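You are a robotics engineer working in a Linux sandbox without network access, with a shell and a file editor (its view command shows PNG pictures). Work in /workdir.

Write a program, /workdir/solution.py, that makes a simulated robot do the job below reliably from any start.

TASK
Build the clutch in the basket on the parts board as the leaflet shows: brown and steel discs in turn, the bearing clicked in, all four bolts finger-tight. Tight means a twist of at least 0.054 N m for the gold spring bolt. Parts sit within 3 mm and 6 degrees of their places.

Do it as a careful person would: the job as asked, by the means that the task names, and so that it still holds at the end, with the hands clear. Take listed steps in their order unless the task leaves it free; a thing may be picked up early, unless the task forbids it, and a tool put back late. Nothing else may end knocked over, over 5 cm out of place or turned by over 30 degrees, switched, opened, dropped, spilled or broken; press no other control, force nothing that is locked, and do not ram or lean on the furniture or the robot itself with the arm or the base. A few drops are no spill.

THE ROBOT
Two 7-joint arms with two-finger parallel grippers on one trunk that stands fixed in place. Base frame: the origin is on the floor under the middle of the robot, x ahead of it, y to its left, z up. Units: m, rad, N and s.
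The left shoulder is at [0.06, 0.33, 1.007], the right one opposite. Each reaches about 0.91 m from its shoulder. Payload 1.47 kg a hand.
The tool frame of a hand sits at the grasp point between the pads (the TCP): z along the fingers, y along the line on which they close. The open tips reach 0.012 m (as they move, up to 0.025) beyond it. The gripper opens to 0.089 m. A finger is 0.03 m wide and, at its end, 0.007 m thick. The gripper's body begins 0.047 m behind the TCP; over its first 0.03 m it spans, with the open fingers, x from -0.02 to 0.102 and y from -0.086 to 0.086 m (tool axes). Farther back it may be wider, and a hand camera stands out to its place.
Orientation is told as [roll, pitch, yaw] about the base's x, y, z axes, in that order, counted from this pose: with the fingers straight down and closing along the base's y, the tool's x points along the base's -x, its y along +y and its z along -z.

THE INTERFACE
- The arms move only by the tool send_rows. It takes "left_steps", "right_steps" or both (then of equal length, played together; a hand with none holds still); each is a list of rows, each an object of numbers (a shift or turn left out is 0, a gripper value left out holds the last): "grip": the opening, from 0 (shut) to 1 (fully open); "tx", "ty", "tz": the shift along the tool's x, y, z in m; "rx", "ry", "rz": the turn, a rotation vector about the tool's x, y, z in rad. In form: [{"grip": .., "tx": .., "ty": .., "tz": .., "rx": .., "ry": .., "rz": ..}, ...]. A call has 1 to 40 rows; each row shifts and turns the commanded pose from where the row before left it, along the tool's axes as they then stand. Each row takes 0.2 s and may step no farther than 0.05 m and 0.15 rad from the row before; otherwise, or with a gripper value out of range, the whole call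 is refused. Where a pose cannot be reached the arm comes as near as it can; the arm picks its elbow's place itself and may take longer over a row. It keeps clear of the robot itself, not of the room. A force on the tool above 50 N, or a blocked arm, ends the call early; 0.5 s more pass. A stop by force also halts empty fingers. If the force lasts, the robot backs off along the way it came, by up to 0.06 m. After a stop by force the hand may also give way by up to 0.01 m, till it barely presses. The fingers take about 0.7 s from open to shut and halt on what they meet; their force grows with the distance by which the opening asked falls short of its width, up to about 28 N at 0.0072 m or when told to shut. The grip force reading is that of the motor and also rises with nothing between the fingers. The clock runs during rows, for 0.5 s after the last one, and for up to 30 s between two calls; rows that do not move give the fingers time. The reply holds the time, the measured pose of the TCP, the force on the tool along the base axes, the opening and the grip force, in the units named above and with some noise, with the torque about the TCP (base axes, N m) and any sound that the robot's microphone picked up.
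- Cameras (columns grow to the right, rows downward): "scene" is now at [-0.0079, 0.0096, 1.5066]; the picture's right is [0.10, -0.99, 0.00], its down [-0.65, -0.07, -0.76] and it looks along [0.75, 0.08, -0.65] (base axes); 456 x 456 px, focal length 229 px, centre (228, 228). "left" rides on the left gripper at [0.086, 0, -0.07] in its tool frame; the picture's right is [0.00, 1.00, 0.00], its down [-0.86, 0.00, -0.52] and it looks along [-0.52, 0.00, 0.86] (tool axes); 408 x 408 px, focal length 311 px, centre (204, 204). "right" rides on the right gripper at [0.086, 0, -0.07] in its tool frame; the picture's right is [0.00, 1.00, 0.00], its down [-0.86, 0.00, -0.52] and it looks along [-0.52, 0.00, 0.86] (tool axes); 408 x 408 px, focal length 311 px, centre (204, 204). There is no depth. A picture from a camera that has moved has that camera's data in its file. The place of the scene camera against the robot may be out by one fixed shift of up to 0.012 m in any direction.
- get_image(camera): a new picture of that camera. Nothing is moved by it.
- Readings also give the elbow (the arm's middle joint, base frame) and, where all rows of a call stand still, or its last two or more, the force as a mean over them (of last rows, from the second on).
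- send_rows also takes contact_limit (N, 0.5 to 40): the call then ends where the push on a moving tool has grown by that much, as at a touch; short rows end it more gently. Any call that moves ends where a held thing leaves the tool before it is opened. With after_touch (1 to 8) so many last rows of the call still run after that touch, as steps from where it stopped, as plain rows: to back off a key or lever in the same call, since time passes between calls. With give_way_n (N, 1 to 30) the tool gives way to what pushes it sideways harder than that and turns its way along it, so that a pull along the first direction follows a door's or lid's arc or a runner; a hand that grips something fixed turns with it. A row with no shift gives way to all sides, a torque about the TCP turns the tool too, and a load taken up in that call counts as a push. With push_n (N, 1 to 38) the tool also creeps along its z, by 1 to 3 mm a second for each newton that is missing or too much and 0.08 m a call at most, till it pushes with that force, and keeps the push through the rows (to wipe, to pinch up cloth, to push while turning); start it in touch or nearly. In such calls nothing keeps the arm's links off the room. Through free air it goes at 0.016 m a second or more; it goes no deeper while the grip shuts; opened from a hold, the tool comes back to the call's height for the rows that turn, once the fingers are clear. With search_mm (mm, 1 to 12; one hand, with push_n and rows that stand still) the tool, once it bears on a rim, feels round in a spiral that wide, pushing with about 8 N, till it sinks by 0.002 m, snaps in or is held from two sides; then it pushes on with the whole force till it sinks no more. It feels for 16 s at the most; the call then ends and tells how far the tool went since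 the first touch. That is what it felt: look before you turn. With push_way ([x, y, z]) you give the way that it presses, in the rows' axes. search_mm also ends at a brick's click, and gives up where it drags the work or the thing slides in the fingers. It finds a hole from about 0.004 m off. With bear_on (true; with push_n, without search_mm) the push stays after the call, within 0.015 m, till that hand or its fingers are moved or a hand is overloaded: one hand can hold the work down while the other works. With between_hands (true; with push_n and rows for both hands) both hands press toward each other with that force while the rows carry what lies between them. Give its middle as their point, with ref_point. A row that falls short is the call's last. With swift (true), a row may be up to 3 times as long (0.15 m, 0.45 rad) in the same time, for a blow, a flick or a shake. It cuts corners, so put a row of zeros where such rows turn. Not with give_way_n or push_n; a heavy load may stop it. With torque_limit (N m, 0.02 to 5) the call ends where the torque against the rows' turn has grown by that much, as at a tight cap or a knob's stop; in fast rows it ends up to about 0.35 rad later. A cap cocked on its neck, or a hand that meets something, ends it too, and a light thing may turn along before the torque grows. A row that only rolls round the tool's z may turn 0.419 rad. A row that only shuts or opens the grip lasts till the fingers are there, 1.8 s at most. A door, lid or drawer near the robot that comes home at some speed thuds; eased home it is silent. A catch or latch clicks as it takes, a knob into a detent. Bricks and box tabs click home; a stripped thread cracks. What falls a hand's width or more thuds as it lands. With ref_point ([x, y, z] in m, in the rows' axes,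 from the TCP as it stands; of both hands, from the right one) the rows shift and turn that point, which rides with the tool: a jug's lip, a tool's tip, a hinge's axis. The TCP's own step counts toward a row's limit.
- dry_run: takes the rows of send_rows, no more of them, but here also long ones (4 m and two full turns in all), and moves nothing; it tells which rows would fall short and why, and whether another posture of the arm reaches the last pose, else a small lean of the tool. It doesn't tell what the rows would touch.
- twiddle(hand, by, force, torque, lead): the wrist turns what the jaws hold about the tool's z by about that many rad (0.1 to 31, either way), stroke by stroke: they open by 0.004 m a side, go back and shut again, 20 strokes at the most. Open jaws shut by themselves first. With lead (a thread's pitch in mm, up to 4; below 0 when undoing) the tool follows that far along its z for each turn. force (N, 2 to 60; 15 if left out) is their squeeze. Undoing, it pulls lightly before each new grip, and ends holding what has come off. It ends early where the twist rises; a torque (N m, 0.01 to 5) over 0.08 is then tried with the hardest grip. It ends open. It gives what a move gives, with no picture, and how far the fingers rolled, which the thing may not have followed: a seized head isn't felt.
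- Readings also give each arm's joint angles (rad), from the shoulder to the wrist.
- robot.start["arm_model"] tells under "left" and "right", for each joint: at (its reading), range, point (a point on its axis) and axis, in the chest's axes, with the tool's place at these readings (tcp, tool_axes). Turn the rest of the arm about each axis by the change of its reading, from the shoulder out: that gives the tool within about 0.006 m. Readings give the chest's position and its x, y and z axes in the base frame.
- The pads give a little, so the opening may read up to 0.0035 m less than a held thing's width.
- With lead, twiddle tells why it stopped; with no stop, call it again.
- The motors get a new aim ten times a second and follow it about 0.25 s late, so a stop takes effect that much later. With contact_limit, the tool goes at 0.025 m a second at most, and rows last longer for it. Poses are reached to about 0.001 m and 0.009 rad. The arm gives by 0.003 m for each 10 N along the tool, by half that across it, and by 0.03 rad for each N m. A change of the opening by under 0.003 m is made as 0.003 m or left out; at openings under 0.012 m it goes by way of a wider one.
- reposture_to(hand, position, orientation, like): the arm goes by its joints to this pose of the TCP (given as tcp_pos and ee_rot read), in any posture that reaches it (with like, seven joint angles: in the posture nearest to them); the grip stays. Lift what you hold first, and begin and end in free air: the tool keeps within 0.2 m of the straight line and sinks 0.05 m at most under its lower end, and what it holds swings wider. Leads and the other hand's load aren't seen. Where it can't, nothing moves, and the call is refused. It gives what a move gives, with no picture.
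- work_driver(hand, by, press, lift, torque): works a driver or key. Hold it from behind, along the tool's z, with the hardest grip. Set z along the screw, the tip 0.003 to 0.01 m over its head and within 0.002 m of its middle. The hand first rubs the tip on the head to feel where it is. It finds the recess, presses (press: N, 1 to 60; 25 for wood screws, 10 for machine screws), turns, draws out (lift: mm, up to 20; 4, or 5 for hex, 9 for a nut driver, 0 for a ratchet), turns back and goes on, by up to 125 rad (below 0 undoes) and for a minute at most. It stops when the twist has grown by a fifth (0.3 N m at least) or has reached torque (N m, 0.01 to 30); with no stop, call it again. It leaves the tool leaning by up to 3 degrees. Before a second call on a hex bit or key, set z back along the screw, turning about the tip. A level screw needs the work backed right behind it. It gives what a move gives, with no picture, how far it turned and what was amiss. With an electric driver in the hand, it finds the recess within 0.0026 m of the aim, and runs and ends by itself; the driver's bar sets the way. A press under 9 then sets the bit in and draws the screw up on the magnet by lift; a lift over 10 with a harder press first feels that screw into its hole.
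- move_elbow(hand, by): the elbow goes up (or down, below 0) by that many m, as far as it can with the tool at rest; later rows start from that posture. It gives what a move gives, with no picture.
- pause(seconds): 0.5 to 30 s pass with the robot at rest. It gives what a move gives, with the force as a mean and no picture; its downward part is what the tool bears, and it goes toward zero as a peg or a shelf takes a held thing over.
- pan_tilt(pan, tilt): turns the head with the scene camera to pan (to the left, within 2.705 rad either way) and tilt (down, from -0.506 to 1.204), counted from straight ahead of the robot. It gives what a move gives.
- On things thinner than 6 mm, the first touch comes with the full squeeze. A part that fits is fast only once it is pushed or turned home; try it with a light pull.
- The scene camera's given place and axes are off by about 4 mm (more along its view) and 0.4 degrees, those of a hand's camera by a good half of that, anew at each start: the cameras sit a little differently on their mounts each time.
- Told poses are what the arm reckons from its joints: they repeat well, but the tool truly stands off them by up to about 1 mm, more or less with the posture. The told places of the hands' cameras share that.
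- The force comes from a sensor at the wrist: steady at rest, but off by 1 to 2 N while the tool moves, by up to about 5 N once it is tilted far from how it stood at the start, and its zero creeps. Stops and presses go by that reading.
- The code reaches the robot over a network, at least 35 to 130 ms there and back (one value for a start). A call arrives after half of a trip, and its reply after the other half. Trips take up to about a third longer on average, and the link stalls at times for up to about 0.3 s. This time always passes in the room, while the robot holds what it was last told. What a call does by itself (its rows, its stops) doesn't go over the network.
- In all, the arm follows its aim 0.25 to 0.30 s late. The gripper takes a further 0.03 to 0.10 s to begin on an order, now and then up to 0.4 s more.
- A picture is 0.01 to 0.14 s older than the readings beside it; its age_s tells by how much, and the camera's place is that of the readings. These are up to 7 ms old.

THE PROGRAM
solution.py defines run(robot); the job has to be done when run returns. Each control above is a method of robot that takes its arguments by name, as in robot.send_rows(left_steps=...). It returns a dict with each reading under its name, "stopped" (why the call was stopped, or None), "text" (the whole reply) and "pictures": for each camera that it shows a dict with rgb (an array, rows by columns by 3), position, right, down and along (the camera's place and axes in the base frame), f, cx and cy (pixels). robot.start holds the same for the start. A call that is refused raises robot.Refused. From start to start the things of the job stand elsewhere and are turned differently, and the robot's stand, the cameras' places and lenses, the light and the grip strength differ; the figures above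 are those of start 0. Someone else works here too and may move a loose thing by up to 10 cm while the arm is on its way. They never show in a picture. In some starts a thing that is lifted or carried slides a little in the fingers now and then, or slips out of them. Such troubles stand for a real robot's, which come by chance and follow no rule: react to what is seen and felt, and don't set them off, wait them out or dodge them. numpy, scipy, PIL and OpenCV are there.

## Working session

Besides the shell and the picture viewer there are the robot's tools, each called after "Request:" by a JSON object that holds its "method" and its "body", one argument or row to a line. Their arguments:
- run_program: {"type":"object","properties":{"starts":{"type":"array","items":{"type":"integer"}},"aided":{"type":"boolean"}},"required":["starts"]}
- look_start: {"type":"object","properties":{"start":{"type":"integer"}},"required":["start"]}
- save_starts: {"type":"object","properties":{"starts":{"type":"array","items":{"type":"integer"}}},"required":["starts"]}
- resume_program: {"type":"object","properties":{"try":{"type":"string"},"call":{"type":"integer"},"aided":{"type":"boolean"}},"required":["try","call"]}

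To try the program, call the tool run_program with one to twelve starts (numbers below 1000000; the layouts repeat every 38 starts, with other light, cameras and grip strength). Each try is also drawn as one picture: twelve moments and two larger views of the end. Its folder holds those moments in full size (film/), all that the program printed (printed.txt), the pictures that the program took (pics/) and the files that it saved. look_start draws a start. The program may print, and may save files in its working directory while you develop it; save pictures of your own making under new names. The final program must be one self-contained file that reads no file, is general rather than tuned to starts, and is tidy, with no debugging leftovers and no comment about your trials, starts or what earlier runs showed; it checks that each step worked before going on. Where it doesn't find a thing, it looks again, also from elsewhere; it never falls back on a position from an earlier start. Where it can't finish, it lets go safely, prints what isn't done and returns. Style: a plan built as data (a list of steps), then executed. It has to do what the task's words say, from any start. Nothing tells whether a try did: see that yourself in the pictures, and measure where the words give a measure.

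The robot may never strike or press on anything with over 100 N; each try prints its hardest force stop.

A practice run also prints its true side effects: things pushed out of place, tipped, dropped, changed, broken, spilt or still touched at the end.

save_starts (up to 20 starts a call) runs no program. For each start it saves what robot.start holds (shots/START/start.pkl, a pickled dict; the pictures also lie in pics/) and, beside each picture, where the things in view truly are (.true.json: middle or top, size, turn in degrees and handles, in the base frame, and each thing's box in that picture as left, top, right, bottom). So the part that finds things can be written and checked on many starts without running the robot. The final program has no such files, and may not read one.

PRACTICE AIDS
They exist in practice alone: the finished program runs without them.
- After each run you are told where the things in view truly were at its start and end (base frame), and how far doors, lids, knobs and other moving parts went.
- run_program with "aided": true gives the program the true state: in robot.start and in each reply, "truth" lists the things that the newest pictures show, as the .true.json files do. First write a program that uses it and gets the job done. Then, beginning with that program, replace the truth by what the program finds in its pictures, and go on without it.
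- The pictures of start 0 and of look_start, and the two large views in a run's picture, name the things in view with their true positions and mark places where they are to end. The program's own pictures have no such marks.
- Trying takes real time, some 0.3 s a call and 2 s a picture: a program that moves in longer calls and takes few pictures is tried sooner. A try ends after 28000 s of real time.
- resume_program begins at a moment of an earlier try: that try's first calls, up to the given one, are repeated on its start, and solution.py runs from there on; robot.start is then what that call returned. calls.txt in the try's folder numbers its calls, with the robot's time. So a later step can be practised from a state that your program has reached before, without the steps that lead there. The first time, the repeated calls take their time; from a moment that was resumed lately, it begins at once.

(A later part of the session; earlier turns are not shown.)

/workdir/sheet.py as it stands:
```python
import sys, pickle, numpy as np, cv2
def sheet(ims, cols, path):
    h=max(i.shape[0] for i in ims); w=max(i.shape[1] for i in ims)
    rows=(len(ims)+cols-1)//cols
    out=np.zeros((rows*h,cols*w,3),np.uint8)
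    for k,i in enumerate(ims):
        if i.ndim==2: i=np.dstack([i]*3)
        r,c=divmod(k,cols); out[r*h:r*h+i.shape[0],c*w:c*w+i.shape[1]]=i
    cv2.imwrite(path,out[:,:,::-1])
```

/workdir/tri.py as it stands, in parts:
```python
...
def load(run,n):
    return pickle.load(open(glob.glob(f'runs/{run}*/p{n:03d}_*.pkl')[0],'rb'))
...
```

```bash
cd /workdir; ls; cat build.sh; cat src/a_geometry.py src/b_things.py
```

```text
build.sh
dev
mk.sh
pics
runs
sheet.py
shots
show.py
solution.py
src
start0
t1.py
tri.py
v
#!/bin/bash
# build.sh [extra files]: concatenates src/*.py (+ extras) into solution.py
cd /workdir; cat src/[a-z]_*.py "$@" > solution.py; python -c "import ast;ast.parse(open('/workdir/solution.py').read())"
"""Builds the clutch of the leaflet in the basket on the parts board.

The job is a list of steps (PLAN, at the end of the file). Each step finds its part with the
cameras, fits it, and checks the result before the next one begins.

Poses are 4 x 4 matrices in the robot's base frame. Lengths are in m and angles in rad.
"""
import itertools
from dataclasses import dataclass, field

import cv2
import numpy as np
from scipy.optimize import least_squares
from scipy.spatial.transform import Rotation

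MM = 0.001
DEG = np.pi / 180
X, Y, Z = np.eye(3)


class Setback(Exception):
    """A try at a step went wrong in a way that another try may mend."""


# --------------------------------------------------------------------------- geometry

def norm(v):
    return np.linalg.norm(v, axis=-1)


def unit(v):
    return np.asarray(v, float) / norm(v)[..., None]


def pose(position=(0, 0, 0), axes=np.eye(3)):
    result = np.eye(4)
    result[:3, :3], result[:3, 3] = axes, position
    return result


def shift(x=0.0, y=0.0, z=0.0):
    return pose((x, y, z))


def spin(axis, angle=1.0):
    return pose(axes=Rotation.from_rotvec(np.asarray(axis, float) * angle).as_matrix())


def level(x, y, z, yaw=0.0):
    return shift(x, y, z) @ spin(Z, yaw)


def aligned(position, z_axis, y_axis):
    """The pose with this z axis whose y axis comes nearest to y_axis."""
    x_axis = unit(np.cross(y_axis, z_axis))
    return pose(position, np.array([x_axis, np.cross(unit(z_axis), x_axis), unit(z_axis)]).T)


def moved(poses, by):
    result = np.array(poses)
    result[..., :3, 3] += by
    return result


def inverse(poses):
    return np.linalg.inv(poses)


def carry(poses, points):
    """Points (n, 3), given in the frame of each pose, in the frame that the poses are given in."""
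    return points @ poses[..., :3, :3].swapaxes(-1, -2) + poses[..., None, :3, 3]


def rotation_vector(poses):
    return Rotation.from_matrix(poses[..., :3, :3]).as_rotvec()


def yaw_of(poses):
    return np.arctan2(poses[..., 1, 0], poses[..., 0, 0])


def tilt_of(poses):
    return np.arccos(np.clip(poses[..., 2, 2], -1, 1))


def heading(angle):
    return np.stack([np.cos(angle), np.sin(angle), np.zeros_like(angle)], -1)


def wrapped(angle, period=2 * np.pi):
    return (angle + period / 2) % period - period / 2


def between(start, end, step=0.04, turn=0.14):
    """Evenly spaced poses on the straight way from start (left out) to end."""
    way, rotation = end[:3, 3] - start[:3, 3], rotation_vector(inverse(start) @ end)
    count = int(np.ceil(max(norm(way) / step, norm(rotation) / turn, 1) - 1e-9))
    return [moved(start @ spin(rotation, k / count), way * k / count) for k in range(1, count + 1)]


def box_points(xs, ys, zs, spacing):
    """Points on the faces of a box."""
    ticks = [np.linspace(a, b, int(np.ceil(abs(b - a) / spacing)) + 1) for a, b in (xs, ys, zs)]
    grid = np.stack(np.meshgrid(*ticks), -1).reshape(-1, 3)
    return grid[((grid == grid.min(0)) | (grid == grid.max(0))).any(1)]


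def circle(radius, z=0.0, count=24, x=0.0, y=0.0):
    return heading(np.arange(count) * 2 * np.pi / count) * radius + (x, y, z)


# --------------------------------------------------------------------------- the things of the job
# The board's frame and the basket's frame have their origin in the middle of the mat's top, with
# x pointing away from the front edge. A part's frame has z along its axis, from its lower end up.

MAT_HEIGHT = 0.754  # above the floor; refined by touch
MAT_HALF = 80 * MM
BOARD_TOP, TABLE_TOP = -2 * MM, -14 * MM
BOARD_X, BOARD_Y = (-0.15, 0.13), (-0.35, 0.29)
RACK_Y, RACK_SLOTS = 0.208, -0.118 + 0.036 * np.arange(7)
FURNITURE = [  # x from, x to, y from, y to, top
    (*BOARD_X, *BOARD_Y, BOARD_TOP),
    (-MAT_HALF, MAT_HALF, -MAT_HALF, MAT_HALF, 0.0),
    (-0.140, 0.120, 0.148, 0.268, 0.023),  # disc rack
    (-0.109, -0.081, -0.316, -0.114, 0.017),  # bolt rail
    (0.022, 0.058, -0.308, -0.272, 0.011),  # pin block
    *[(-0.036, -0.024, y - 0.006, y + 0.006, 0.007) for y in (-0.14, -0.19, -0.24, -0.29)],  # pegs
    *[(0.225 + 0.01 * k, 0.50, -0.22, 0.22, 0.03 * (k + 1)) for k in range(9)],  # leaflet
    (-0.90, 0.70, -0.90, -0.745, 2.0),  # wall
]

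WALL_INSIDE, WALL_OUTSIDE, WALL_TOP = 57 * MM, 61.5 * MM, 45 * MM
GEAR_RADIUS, GEAR_TOP = 66.5 * MM, 10 * MM
HUB_INSIDE, HUB_OUTSIDE, HUB_TOP = 40 * MM, 45 * MM, 33.5 * MM
SHAFT_TOP, STACK_FLOOR = 29 * MM, 19 * MM
POST_RADIUS, POST_HOLE, POST_TOP = 5 * MM, 3 * MM, 55 * MM
POSTS = 27 * MM * heading(np.array([-45, 45, -135, 135]) * DEG)
PLATE_FACE, CUP_RADIUS = 15 * MM, 10 * MM


@dataclass(frozen=True)
class Kind:
    name: str
    body: tuple  # cylinders along the axis: from, to, radius

    @property
    def length(self):
        return self.body[-1][1]

    @property
    def radius(self):
        return max(radius for _, _, radius in self.body)

    def rims(self, count=24):
        """For each cylinder, points round its two ends."""
        return np.array([np.vstack([circle(r, low, count), circle(r, high, count)])
                         for low, high, r in self.body])


def kind(name, *body):
    return Kind(name, tuple(tuple(MM * size for size in cylinder) for cylinder in body))


BROWN = kind("brown disc", (0, 3, 62))
STEEL = kind("steel disc", (0, 1.6, 54))
PLATE = kind("pressure plate", (0, 12, 39), (12, 15, 54), (15, 26, 16.5))
BEARING = kind("bearing", (0, 8, 13))
SPRING = kind("spring", (0, 28, 8.8))
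BOLT = kind("bolt", (0, 12, 3), (12, 14, 10), (14, 22, 5.4))
PIN = kind("lifter pin", (0, 8, 4.75), (8, 19, 7))


@dataclass(eq=False)
class Part:
    kind: Kind
    pose: np.ndarray

    @property
    def middle(self):
        return self.pose[:3, 3] + self.pose[:3, 2] * self.kind.length / 2


class Bench:
    """What is known of the work place, and the room that it leaves for the arms."""

    CORNER, CELLS = np.array([-0.7, -0.9]), (1300, 1600)

    def __init__(self, board):
        self.board = board
        self.basket = board.copy()
        self.loose = []
        self.fitted = []

    def heights(self, without=None):
        """A map of the highest thing over each square millimetre, in the board's frame."""
        grid = np.full(self.CELLS, TABLE_TOP, np.float32)
        to_board = inverse(self.board)

        def raise_to(outline, top):
            cells = np.round((outline[:, 1::-1] - self.CORNER[::-1]) / MM).astype(np.int32)
            cells = np.clip(cells, 0, np.array(self.CELLS[::-1]) - 1)
            column, row, columns, rows = cv2.boundingRect(cells)
            inside = np.zeros((rows, columns), np.uint8)
            cv2.fillConvexPoly(inside, cv2.convexHull(cells - (column, row)), 1)
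            patch = grid[row:row + rows, column:column + columns]
            np.maximum(patch, top, out=patch, where=inside > 0)

        for x0, x1, y0, y1, top in FURNITURE:
            raise_to(np.array(list(itertools.product((x0, x1), (y0, y1)))), top)
        basket = to_board @ self.basket
        raise_to(carry(basket, circle(GEAR_RADIUS)), GEAR_TOP)
        raise_to(carry(basket, circle(WALL_OUTSIDE)), SHAFT_TOP)
        for inner, outer, top in (HUB_INSIDE, HUB_OUTSIDE, HUB_TOP), (WALL_INSIDE, WALL_OUTSIDE, WALL_TOP):
            ring = carry(basket, np.vstack([circle(inner, count=48), circle(outer, count=48)]))
            for k in range(48):
                raise_to(ring[[k - 1, k, 48 + (k - 1) % 48, 48 + k]], top)
        for x, y, _ in POSTS:
            raise_to(carry(basket, circle(POST_RADIUS, x=x, y=y)), POST_TOP)
        placed = [Part(part.kind, self.basket @ part.pose) for part in self.fitted]
        for part in placed + [part for part in self.loose if part is not without]:
            for rims in carry(to_board @ part.pose, part.kind.rims().reshape(-1, 3)).reshape(-1, 48, 3):
                raise_to(rims, rims[:, 2].max())
        return HeightMap(grid, to_board, self.CORNER)


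class HeightMap:
    def __init__(self, grid, to_board, corner):
        self.grids, self.to_board, self.corner = {0: grid}, to_board, corner

    def gap(self, points, berth=0):
        """How far each point is above all that lies within berth (mm) of it."""
        if berth not in self.grids:
            shape = cv2.MORPH_ELLIPSE if berth < 5 else cv2.MORPH_RECT
            self.grids[berth] = cv2.dilate(self.grids[0], cv2.getStructuringElement(shape, (2 * berth + 1,) * 2))
        grid = self.grids[berth]
        local = points @ self.to_board[:3, :3].T + self.to_board[:3, 3]
        cells = np.clip(np.round((local[..., :2] - self.corner) / MM).astype(int), 0, np.array(grid.shape) - 1)
        return local[..., 2] - grid[cells[..., 0], cells[..., 1]]

    def hand_gap(self, tools, width, berth=1):
        """For each tool pose, how far the hand could sink before it touches something."""
        fingers, body = hand_points(width)
        return np.minimum(self.gap(carry(tools, fingers), berth).min(-1),
                          self.gap(carry(tools, body), berth + 7).min(-1) - 4 * MM)

    def arm_gap(self, joints):
        """The same for the links between the given joint positions."""
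        shares = np.linspace(0, 1, 5)[:, None, None, None]
        points = joints[:, 2:6] * shares + joints[:, 3:7] * (1 - shares)
        return self.gap(points, 62).min((0, 2)) - 62 * MM
```

```bash
cd /workdir; cat src/c_arm.py; ls dev runs shots | head -150
```

```text
# --------------------------------------------------------------------------- the arms

FULL_OPENING = 89 * MM
PAD_HALF = 15 * MM
HAND_DOWN = np.diag([-1.0, 1.0, -1.0])
CAMERA_ON_TOOL = aligned((0.086, 0, -0.07), (-0.5175, 0, 0.8557), (-0.8557, 0, -0.5175))
HAND_BODY = [((-0.024, 0.024), (-0.053, 0.053), (-0.070, -0.047)),
             ((-0.036, 0.036), (-0.053, 0.053), (-0.170, -0.070)),
             ((-0.056, -0.036), (-0.030, 0.030), (-0.118, -0.080)),
             ((0.036, 0.107), (-0.030, 0.030), (-0.105, -0.062))]


def tip_reach(width):
    """How far the finger tips stand beyond the TCP; they swing on an arc as they open."""
    return 0.0251 - 0.055 + np.sqrt(0.055 ** 2 - ((width - 0.018) / 2) ** 2)


def finger_boxes(width):
    """Pad, back and knuckle of each finger, in the tool's frame."""
    tip, inner = tip_reach(width), width / 2
    return [(xs, (side * inner, side * (inner + thick)), (tip - back, tip - front))
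            for side in (-1, 1)
            for xs, thick, front, back in (((-PAD_HALF, PAD_HALF), 0.0065, 0.0, 0.040),
                                           ((-0.009, 0.009), 0.013, 0.008, 0.042),
                                           ((-0.015, 0.015), 0.020, 0.040, 0.060))]


def hand_points(width):
    span = 0.052 + 0.38 * width
    links = (-0.015, 0.015), (-span, span), (-0.080, tip_reach(width) - 0.058)
    return (np.vstack([box_points(*box, 0.0044) for box in finger_boxes(width)[:2] + finger_boxes(width)[3:5]]),
            np.vstack([box_points(*box, 0.016) for box in finger_boxes(width)[2::3] + [links] + HAND_BODY]))


class Chain:
    """Kinematics of one arm, for many postures at once."""

    def __init__(self, model, chest):
        self.at = np.array(model["at"])
        self.low, self.high = np.array(model["range"]).T
        self.points = carry(chest, np.vstack([model["point"], model["tcp"]]))
        self.axes = unit(np.array(model["axis"]) @ chest[:3, :3].T)
        self.tool_axes = Rotation.from_matrix(chest[:3, :3] @ np.array(model["tool_axes"]).T).as_matrix()
        self.skew = np.array([np.cross(np.eye(3), axis) for axis in self.axes])
        self.shoulder = self.points[1]

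    def forward(self, angles):
        """Joint positions, joint axes and tool pose of each posture."""
        turns = np.atleast_2d(angles) - self.at
        joints, axes = np.empty((len(turns), 8, 3)), np.empty((len(turns), 7, 3))
        joints[:, 0], rotation = self.points[0], np.eye(3)
        for j, skew in enumerate(self.skew):
            axes[:, j] = rotation @ self.axes[j]
            turn = turns[:, j, None, None]
            rotation = rotation @ (np.eye(3) + np.sin(turn) * skew + (1 - np.cos(turn)) * (skew @ skew))
            joints[:, j + 1] = joints[:, j] + rotation @ (self.points[j + 1] - self.points[j])
        tools = np.tile(np.eye(4), (len(turns), 1, 1))
        tools[:, :3, :3], tools[:, :3, 3] = rotation @ self.tool_axes, joints[:, 7]
        return joints, axes, tools

    def approach(self, angles, goals, rounds, ease=np.ones(7), damping=1e-5):
        """Least joint motion toward the goals; returns the postures and what is left to go."""
        for _ in range(rounds + 1):
            joints, axes, tools = self.forward(angles)
            turn = rotation_vector(goals[..., :3, :3] @ tools[:, :3, :3].swapaxes(1, 2))
            error = np.hstack([goals[..., :3, 3] - tools[:, :3, 3], turn])
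            lever = np.concatenate([np.cross(axes, joints[:, 7:] - joints[:, :7]), axes], 2)
            eased = lever * ease[:, None]
            change = (eased @ np.linalg.solve(lever.swapaxes(1, 2) @ eased + damping * np.eye(6), error[..., None]))[..., 0]
            angles = angles + change / np.maximum(1, np.abs(change / np.sqrt(ease)).max(1, keepdims=True) / 0.4)
        return angles, norm(error[:, :3]) + 0.2 * norm(error[:, 3:])

    def follow(self, angles, path):
        """The postures that the arm goes through along a path of tool poses, and the worst miss."""
        postures, worst = [], 0.0
        for goal in path:
            angles, miss = self.approach(np.atleast_2d(angles), goal, 3)
            postures.append(angles[0])
            worst = max(worst, miss[0])
        return np.array(postures), worst

    def strain(self, angles, room):
        """A cost for postures near a joint's limit, full stretch, a flat wrist or the furniture."""
        def short(value, enough, scale):
            return (np.maximum(0, enough - value) / scale) ** 2
        joints = self.forward(angles)[0]
        margin = np.minimum(angles - self.low, self.high - angles).min(1)
        off_trunk = np.maximum(joints[:, 5:, 0] - 0.2, np.abs(joints[:, 5:, 1]) - 0.28).min(1)
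        return (short(margin, 0.55, 0.25) + short(angles[:, 3], 0.85, 0.3) + short(off_trunk, 0.03, 0.03)
                + short(room.arm_gap(joints), 0.03, 0.012) + 0.3 * short(angles[:, 5], 0.4, 0.6)
                + 0.15 * angles[:, 2] ** 2 + 0.08 * angles[:, 4] ** 2)

    def solve(self, goals, room):
        """The easiest posture for each tool pose and its strain, which is infinite out of reach."""
        best, least = np.zeros((len(goals), 7)), np.full(len(goals), np.inf)
        wrists = goals[:, :3, 3] - 0.247 * goals[:, :3, 2] - self.shoulder
        near = np.flatnonzero(norm(wrists) < 0.73)
        if not len(near):
            return best, least
        hand = np.sign(self.axes[0, 2])
        for swivel in (0.0, -0.8, 0.8):
            angles = np.tile([0, 0.2, swivel, 1.8, 0, 1.0, 0], (len(near), 1))
            angles[:, 0] = hand * np.arctan2(wrists[near, 1], wrists[near, 0]) - 0.7 * swivel
            angles, _ = self.approach(angles, goals[near], 8, np.array([1, 1, 0.02, 1, 1, 1, 30]), 2e-3)
            angles[:, 3] = np.maximum(angles[:, 3], 0.6)
            angles, miss = self.approach(angles, goals[near], 7, np.array([1, 1, 0.1, 1, 1, 1, 1]))
            angles[:, 6] = wrapped(angles[:, 6])
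            strain = np.where((miss < 0.3 * MM) & (angles[:, 3] > 0.45), self.strain(angles, room), np.inf)
            better = strain < np.minimum(least[near], TOO_STRAINED)
            best[near[better]], least[near[better]] = angles[better], strain[better]
        return best, least


TOO_STRAINED = 3.0


class Arm:
    """One arm with its gripper and camera."""

    def __init__(self, robot, side, readings, bench):
        self.robot, self.side, self.readings, self.bench = robot, side, readings, bench
        chest = pose(readings["chest position"], np.array(readings["chest axes"]).T)
        self.chain = Chain(readings["arm_model"][side], chest)
        self.aim = self.tool
        self.mount = np.eye(4)  # from the camera's told pose to its true one
        self.load = None  # the held Part, with its pose in the tool's frame

    def reading(self, name):
        return np.array(self.readings[f"{self.side}_{name}"])

    @property
    def tool(self):
        return pose(self.reading("tcp_pos"), Rotation.from_euler("xyz", self.reading("ee_rot")).as_matrix() @ HAND_DOWN)

    @property
    def angles(self):
        return self.reading("joint angles")

    @property
    def width(self):
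        return float(self.reading("width"))

    def call(self, control, **arguments):
        reply = getattr(self.robot, control)(**arguments)
        self.readings.update(reply)
        return reply

    def send(self, rows, **options):
        return self.call("send_rows", **{f"{self.side}_steps": rows}, **options)

    def grip(self, width):
        self.send([{"grip": float(np.clip(width / FULL_OPENING, 0, 1))}])
        return self.width

    def play(self, path, step=0.04, **options):
        """Runs through the tool poses of a path; returns why it was stopped, if it was."""
        poses = [self.aim]
        for goal in path:
            poses += between(poses[-1], goal, step)
        changes = [inverse(a) @ b for a, b in zip(poses, poses[1:])]
        rows = [dict(zip(("tx", "ty", "tz", "rx", "ry", "rz"), map(float, [*c[:3, 3], *rotation_vector(c)])))
                for c in changes]
        for first in range(0, len(rows), 40):
            stopped = self.send(rows[first:first + 40], **options)["stopped"]
            if stopped:
                self.aim = self.tool
                if "row's line" in stopped:
                    way = unit(poses[-1][:3, 3] - poses[-2][:3, 3])
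                    self.aim = moved(poses[-1], way * (way @ (self.tool - poses[-1])[:3, 3]))
                return stopped
        self.aim = poses[-1]
        return None

    def is_at(self, goal):
        error = inverse(goal) @ self.tool
        return norm(error[:3, 3]) < 1.3 * MM and norm(rotation_vector(error)) < 0.7 * DEG

    def move(self, *path, step=0.04):
        """Moves through free air to the last pose of a path."""
        for _ in range(3):
            stopped = self.play(path, step)
            if stopped:
                raise Setback(f"the {self.side} arm was stopped: {stopped.split(': ')[-1].split(';')[0]}")
            if not self.is_at(path[-1]):
                self.call("pause", seconds=0.5)
            if self.is_at(path[-1]):
                return
            self.aim, path = self.tool, path[-1:]
        if norm((self.tool - path[-1])[:3, 3]) > 3 * MM:
            raise Setback(f"the {self.side} arm fell short of its goal")

    def rise(self, height, step=0.04):
        self.move(moved(self.aim, height * Z), step=step)

    def feel(self, goal, force=3.0):
        """Moves gently to a pose; True if the hand touched something on the way."""
        stopped = self.play([goal], 2.5 * MM, contact_limit=force)
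        if stopped and "as much as was asked" not in stopped:
            raise Setback(f"the {self.side} arm was stopped: {stopped.split(': ')[-1].split(';')[0]}")
        return bool(stopped)

    def is_clear(self, path, room):
        """Whether hand and load keep off everything along a path, or no nearer than at its ends."""
        path = np.array(path)
        gaps = room.hand_gap(path, self.width, 6)
        if self.load:
            rims = self.load.kind.rims().reshape(-1, 3)
            gaps = np.minimum(gaps, room.gap(carry(path @ self.load.pose, rims), 6).min(1))
        return gaps.min() >= min(10 * MM, gaps[0], gaps[-1]) - 0.5 * MM

    def lifted(self, tool, angles, height):
        """The way up from a pose, drawn toward the shoulder where the reach would not do."""
        inward = unit((self.chain.shoulder - tool[:3, 3]) * (1, 1, 0))
        for draw in (0.0, 0.3, 0.7):
            way = between(tool, moved(tool, height * (Z + draw * inward)), 0.02)
            postures, miss = self.chain.follow(angles, way)
            if miss < MM and postures[-1, 3] > min(0.6, angles[3] - 0.02):
                break
        return way, postures[-1]

    def travel(self, goal, angles=None):
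        """Goes over all that is in the way to a tool pose, arriving in about the given posture."""
        room = self.bench.heights()
        if angles is None:
            (angles,), (strain,) = self.chain.solve(goal[None], room)
            if np.isinf(strain):
                raise Setback(f"the {self.side} arm can't reach where it has to go")
        for height in (0.0, 0.02, 0.04, 0.07, 0.10, 0.14, 0.19):
            up, start = self.lifted(self.aim, self.angles, height)
            down, end = self.lifted(goal, angles, height)
            line = np.linspace(start, end, int(np.abs(end - start).max() / 0.04) + 2)
            joints, _, across = self.chain.forward(line)
            across = [up[-1], *across[1:-1], down[-1]]
            if not self.is_clear(across, room) or room.arm_gap(joints).min() < 0:
                continue
            across = spaced(across)
            path = [up[-1]] * (height > 0) + across + [goal] * (height > 0)
            postures, miss = self.chain.follow(start, across)
            if (miss < MM and np.abs(postures[-1] - end).max() < 0.4
                    and self.chain.strain(postures, room).max() < self.chain.strain(line, room).max() + 1):
                return self.move(*path)
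            if height >= 0.07 and self.repose(up[-1], down[-1], end):
                return self.move(goal)
        raise Setback(f"the {self.side} arm finds no free way")

    def repose(self, start, goal, angles):
        """Goes from start to goal by the joints, into the given posture; False if the robot won't."""
        self.move(start)
        orientation = Rotation.from_matrix(goal[:3, :3] @ HAND_DOWN).as_euler("xyz")
        try:
            stopped = self.call("reposture_to", hand=self.side, position=goal[:3, 3].tolist(),
                                orientation=orientation.tolist(), like=angles.tolist())["stopped"]
        except self.robot.Refused:
            return False
        self.aim = self.tool if stopped else goal
        if stopped:
            raise Setback(f"the {self.side} arm was stopped: {stopped.split(': ')[-1].split(';')[0]}")
        return True

    def park(self):
        out = np.sign(self.chain.shoulder[1])
        spot = pose((0.36, 0.33 * out + 0.05 + 0.09 * out, MAT_HEIGHT + 0.27), HAND_DOWN) @ spin(Z, out * 130 * DEG)
        if norm((self.tool - spot)[:3, 3]) > 0.01:
            self.travel(spot)

    def shoot(self):
        picture = self.robot.get_image(camera=self.side)["pictures"][self.side]
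        return Shot(picture, self.mount, self.width)


def spaced(path, step=0.036, turn=0.13):
    """Thins out a dense path (without its first pose) to about one pose for each row."""
    kept = [path[0]]
    for last, this in zip(path, path[1:]):
        change = inverse(kept[-1]) @ this
        if (norm(change[:3, 3]) > step or norm(rotation_vector(change)) > turn) and last is not kept[-1]:
            kept.append(last)
    return kept[1:] + [path[-1]]

dev:
Bs.pkl
base.py
e1.py
e10.py
e11.py
e12.py
e13.py
e14.py
e2.py
e3.py
e4.py
e5.py
e6.py
e7.py
e8.py
e9.py
kin.py
plan.py

runs:
002_start1
004_start0
005_start0
007_start2
008_start2
009_start2
010_start2
011_start116
011_start2
011_start40
011_start78
012_start2
013_start2
014_start2
015_start2
016_start2
017_start2
018_start2
019_start2
020_start2
021_start2

shots:
0
1
10
1000
11
12
13
14
15
16
17
18
19
2
20
21
22
23
24
25
26
27
28
29
3
30
31
32
33
34
35
36
37
38
4
48
5
5007
51
6
7
76
8
9
```

View /workdir/start0/pics/000_scene.png

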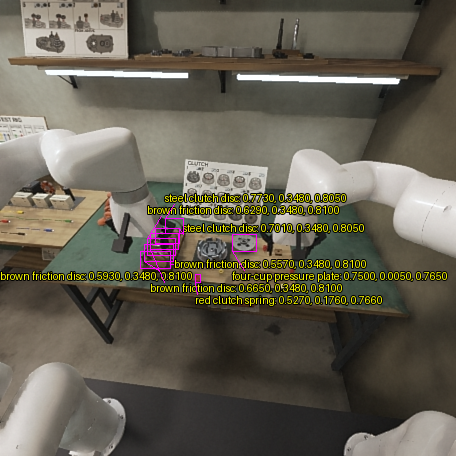

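```bash
cd /workdir; cat show.py; cat dev/base.py | head -150; ls shots/0 shots/0/pics; python -c "
import json
d=json.load(open('shots/0/pics/'+[f for f in __import__('os').listdir('shots/0/pics') if f.endswith('scene.true.json')][0]))
print(json.dumps(d)[:3000])"
```

```text
import sys, glob, pickle, numpy as np, cv2
from sheet import sheet
# show.py out cols scale files...
out,cols,sc=sys.argv[1],int(sys.argv[2]),float(sys.argv[3])
ims=[]
for f in sys.argv[4:]:
    if f.endswith('.pkl'): im=pickle.load(open(f,'rb'))['rgb']
    else: im=cv2.imread(f)[:,:,::-1]
    if im.shape[0]==408: im=im[::-1,::-1]
    im=cv2.resize(np.ascontiguousarray(im),None,fx=sc,fy=sc,interpolation=cv2.INTER_CUBIC)
    cv2.putText(im,f.split('/')[-1][:-4],(4,14),0,0.5,(255,255,0),1)
    ims.append(im)
sheet(ims,cols,out)
import numpy as np, cv2, pickle, json, time
from scipy.spatial.transform import Rotation as Rot
np.set_printoptions(precision=4, suppress=True, linewidth=200)
R0 = np.diag([-1., 1., -1.])
CAM_P = np.array([0.086, 0, -0.07])
CAM_R = np.array([[0, 1, 0], [-0.8557, 0, -0.5175], [-0.5175, 0, 0.8557]]).T
def rz(a): return Rot.from_rotvec([0,0,a]).as_matrix()
def ry(a): return Rot.from_rotvec([0,a,0]).as_matrix()
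def rx(a): return Rot.from_rotvec([a,0,0]).as_matrix()
def unit(v): v=np.array(v,float); return v/np.linalg.norm(v)
def ori(roll=0,pitch=0,yaw=0): return Rot.from_euler('xyz',[roll,pitch,yaw]).as_matrix()@R0
class Dev:
    def __init__(s, robot):
        s.r=robot; s.last=dict(robot.start); s.n=0; s.log=[]
    def up(s, rep):
        s.last.update(rep); return rep
    def pose(s,h):
        return np.array(s.last[h+'_tcp_pos']), ori(*s.last[h+'_ee_rot'])
    def rows(s,p0,Ra,p1,Rb,step=0.04,turn=0.13,grip=None):
        rv=Rot.from_matrix(Ra.T@Rb).as_rotvec()
        n=int(max(1,np.ceil(np.linalg.norm(p1-p0)/step),np.ceil(np.linalg.norm(rv)/turn)))
        out=[];R=Ra
        for i in range(n):
            d=R.T@(p1-p0)/n
            row=dict(tx=d[0],ty=d[1],tz=d[2],rx=rv[0]/n,ry=rv[1]/n,rz=rv[2]/n)
            row={k:float(v) for k,v in row.items()}
            if grip is not None: row['grip']=float(grip)
            out.append(row); R=R@Rot.from_rotvec(rv/n).as_matrix()
        return out
    def send(s,h,rows,**kw):
        for i in range(0,len(rows),40):
            rep=s.up(s.r.send_rows(**{h+'_steps':rows[i:i+40]},**kw))
            if rep['stopped']: print('STOP',rep['stopped']); break
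        return rep
    def go(s,h,p,R=None,step=0.04,turn=0.13,grip=None,quiet=False,**kw):
        p0,Ra=s.pose(h); p=np.array(p,float)
        if R is None: R=Ra
        rep=s.send(h,s.rows(p0,Ra,p,R,step,turn,grip),**kw)
        p1,R1=s.pose(h)
        if not quiet: print('go',h,p,'err mm',(p1-p)*1e3,'deg',np.degrees(Rot.from_matrix(R1@R.T).as_rotvec()),'F',rep[h+'_wrist_force'],'w',rep[h+'_width'],'t',rep['clock'])
        return rep
    def grip(s,h,w):
        rep=s.send(h,[{'grip':float(np.clip(w/0.089,0,1))}])
        print('grip',w,'->',rep[h+'_width'],rep[h+'_grasp_force'],rep[h+'_wrist_force'])
        return rep
    def pic(s,cam,name=None):
        rep=s.up(s.r.get_image(camera=cam)); p=dict(rep['pictures'][cam])
        p['rep']={k:v for k,v in rep.items() if k!='pictures'}
        s.n+=1
        pickle.dump(p,open(f'p{s.n:03d}_{name or cam}.pkl','wb'))
        return p
    def cam_pose(s,target,dist,az,el):
        "camera looks at target from dist, heading az, looking down by el"
        along=np.array([np.cos(az)*np.cos(el),np.sin(az)*np.cos(el),-np.sin(el)])
        right=np.array([-np.sin(az),np.cos(az),0]); down=np.cross(along,right)
        Rc=np.array([right,down,along]).T
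        R=Rc@CAM_R.T; R=Rot.from_matrix(R).as_matrix()
        return np.array(target)-dist*along-R@CAM_P,R
    def view(s,h,target,dist,az,el,name=None):
        p,R=s.cam_pose(target,dist,np.radians(az),np.radians(el))
        s.go(h,p,R); return s.pic(h,name)
shots/0:
pics
start.pkl

shots/0/pics:
000_left.json
000_left.png
000_left.true.json
000_right.json
000_right.png
000_right.true.json
000_scene.json
000_scene.png
000_scene.true.json
{"time_s": 0.0, "things": [{"name": "brown friction disc", "centre": [0.557, 0.348, 0.81], "size": [0.121, 0.121, 0.003], "yaw": -90.0, "tilt": 90, "foot_top_z": [0.731, 0.889], "box": [140, 251, 170, 268]}, {"name": "steel clutch disc", "centre": [0.701, 0.348, 0.805], "size": [0.108, 0.108, 0.002], "yaw": -90.0, "tilt": 90, "foot_top_z": [0.744, 0.867], "box": [155, 228, 179, 243]}, {"name": "brown friction disc", "centre": [0.593, 0.348, 0.81], "size": [0.121, 0.121, 0.003], "yaw": -90.0, "tilt": 90, "foot_top_z": [0.731, 0.889], "box": [144, 244, 173, 261]}, {"name": "steel clutch disc", "centre": [0.737, 0.348, 0.805], "size": [0.108, 0.108, 0.002], "yaw": -90.0, "tilt": 90, "foot_top_z": [0.744, 0.867]}, {"name": "brown friction disc", "centre": [0.629, 0.348, 0.81], "size": [0.121, 0.121, 0.003], "yaw": -90.0, "tilt": 90, "foot_top_z": [0.731, 0.889], "box": [147, 238, 175, 255]}, {"name": "steel clutch disc", "centre": [0.773, 0.348, 0.805], "size": [0.108, 0.108, 0.002], "yaw": -90.0, "tilt": 90, "foot_top_z": [0.744, 0.867], "box": [165, 218, 183, 233]}, {"name": "brown friction disc", "centre": [0.665, 0.348, 0.81], "size": [0.121, 0.121, 0.003], "yaw": -90.0, "tilt": 90, "foot_top_z": [0.731, 0.889], "box": [150, 233, 178, 249]}, {"name": "four-cup pressure plate", "centre": [0.75, 0.005, 0.765], "size": [0.108, 0.108, 0.026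], "yaw": -3.0, "tilt": 0, "foot_top_z": [0.752, 0.778], "box": [232, 234, 256, 251]}, {"name": "red clutch spring", "centre": [0.527, 0.176, 0.766], "size": [0.018, 0.017, 0.028], "yaw": -165.0, "tilt": 0, "foot_top_z": [0.752, 0.78], "box": [195, 274, 200, 282]}, {"name": "red clutch spring", "centre": [0.833, -0.01, 0.754], "size": [0.018, 0.017, 0.028], "yaw": 52.0, "tilt": 0, "foot_top_z": [0.74, 0.768]}, {"name": "red clutch spring", "centre": [0.725, -0.091, 0.766], "size": [0.018, 0.017, 0.028], "yaw": 130.0, "tilt": 0, "foot_top_z": [0.752, 0.78]}, {"name": "red clutch spring", "centre": [0.608, -0.2, 0.766], "size": [0.018, 0.017, 0.028], "yaw": -4.0, "tilt": 0, "foot_top_z": [0.752, 0.78]}, {"name": "black lifter pin", "centre": [0.767, -0.194, 0.761], "size": [0.014, 0.014, 0.019], "yaw": 154.0, "tilt": 0, "foot_top_z": [0.752, 0.771]}, {"name": "gold spring bolt", "centre": [0.79, -0.124, 0.763], "size": [0.02, 0.02, 0.022], "yaw": 39.0, "tilt": 0, "foot_top_z": [0.752, 0.774]}, {"name": "gold spring bolt", "centre": [0.573, 0.088, 0.763], "size": [0.02, 0.02, 0.022], "yaw": 52.0, "tilt": 0, "foot_top_z": [0.752, 0.774]}, {"name": "gold spring bolt", "centre": [0.608, 0.018, 0.763], "size": [0.02, 0.02, 0.022], "yaw": -23.0, "tilt": 0, "foot_top_z": [0.752, 0.774]}]}
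```

```bash
cd /workdir; for d in runs/*; do echo $d $(ls $d/*.pkl 2>/dev/null | wc -l) $(ls $d/pics/*.png 2>/dev/null | wc -l); done; ls runs/005_start0 runs/007_start2 runs/021_start2 runs/021_start2/pics| head -120; cat dev/kin.py | head -60
```

```text
runs/002_start1 0 3
runs/004_start0 16 19
runs/005_start0 16 19
runs/007_start2 1 3
runs/008_start2 8 11
runs/009_start2 13 16
runs/010_start2 3 6
runs/011_start116 4 7
runs/011_start2 1 4
runs/011_start40 2 5
runs/011_start78 2 5
runs/012_start2 13 16
runs/013_start2 16 19
runs/014_start2 5 8
runs/015_start2 16 19
runs/016_start2 7 7
runs/017_start2 4 5
runs/018_start2 8 9
runs/019_start2 4 5
runs/020_start2 7 7
runs/021_start2 7 7
runs/005_start0:
calls.txt
film
film.png
p001_g.pkl
p002_g.pkl
p003_own.pkl
p004_g.pkl
p005_own.pkl
p006_g.pkl
p007_own.pkl
p008_g.pkl
p009_g.pkl
p010_leaf.pkl
p011_pl.pkl
p012_pl.pkl
p013_be.pkl
p014_be.pkl
p015_bo.pkl
p016_sp.pkl
pics
printed.txt
solution.py

runs/007_start2:
calls.txt
film
film.png
log.pkl
pics
printed.txt
solution.py

runs/021_start2:
calls.txt
film
film.png
p001_t.pkl
p002_t.pkl
p003_t.pkl
p004_t.pkl
p005_t.pkl
p006_t.pkl
p007_right.pkl
pics
printed.txt
solution.py

runs/021_start2/pics:
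360_left.json
360_left.png
367_left.json
367_left.png
377_left.json
377_left.png
384_left.json
384_left.png
394_left.json
394_left.png
398_left.json
398_left.png
401_right.json
401_right.png
class Chain:
    def __init__(s, model, chest, axes):
        s.at=np.array(model['at']); s.lo,s.hi=np.array(model['range']).T
        C=np.array(axes,float).T
        s.pt=np.array(model['point'])@C.T+chest
        a=np.array(model['axis'])@C.T; s.ax=a/np.linalg.norm(a,axis=1)[:,None]
        s.tcp=C@np.array(model['tcp'])+chest
        s.R=Rot.from_matrix(C@np.array(model['tool_axes']).T).as_matrix()
        s.K=np.array([np.cross(np.eye(3),v) for v in s.ax]); s.K2=s.K@s.K
    def fk(s,q):
        q=np.atleast_2d(q); n=len(q); dq=q-s.at
        R=np.tile(np.eye(3),(n,1,1)); p=np.tile(s.pt[0],(n,1))
        P=np.empty((n,8,3)); A=np.empty((n,7,3))
        nxt=np.vstack([s.pt[1:],s.tcp])
        for j in range(7):
            P[:,j]=p; A[:,j]=R@s.ax[j]
            R=R@(np.eye(3)+np.sin(dq[:,j,None,None])*s.K[j]+(1-np.cos(dq[:,j,None,None]))*s.K2[j])
            p=p+R@(nxt[j]-s.pt[j])
        P[:,7]=p
        return P,A,R@s.R
    def jac(s,P,A):
        return np.concatenate([np.cross(A,P[:,7:]-P[:,:7]),A],2).transpose(0,2,1)
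```

```bash
cd /workdir; python show.py v/a.png 4 1 runs/005_start0/p0*.pkl
```

```text
(no output)
```

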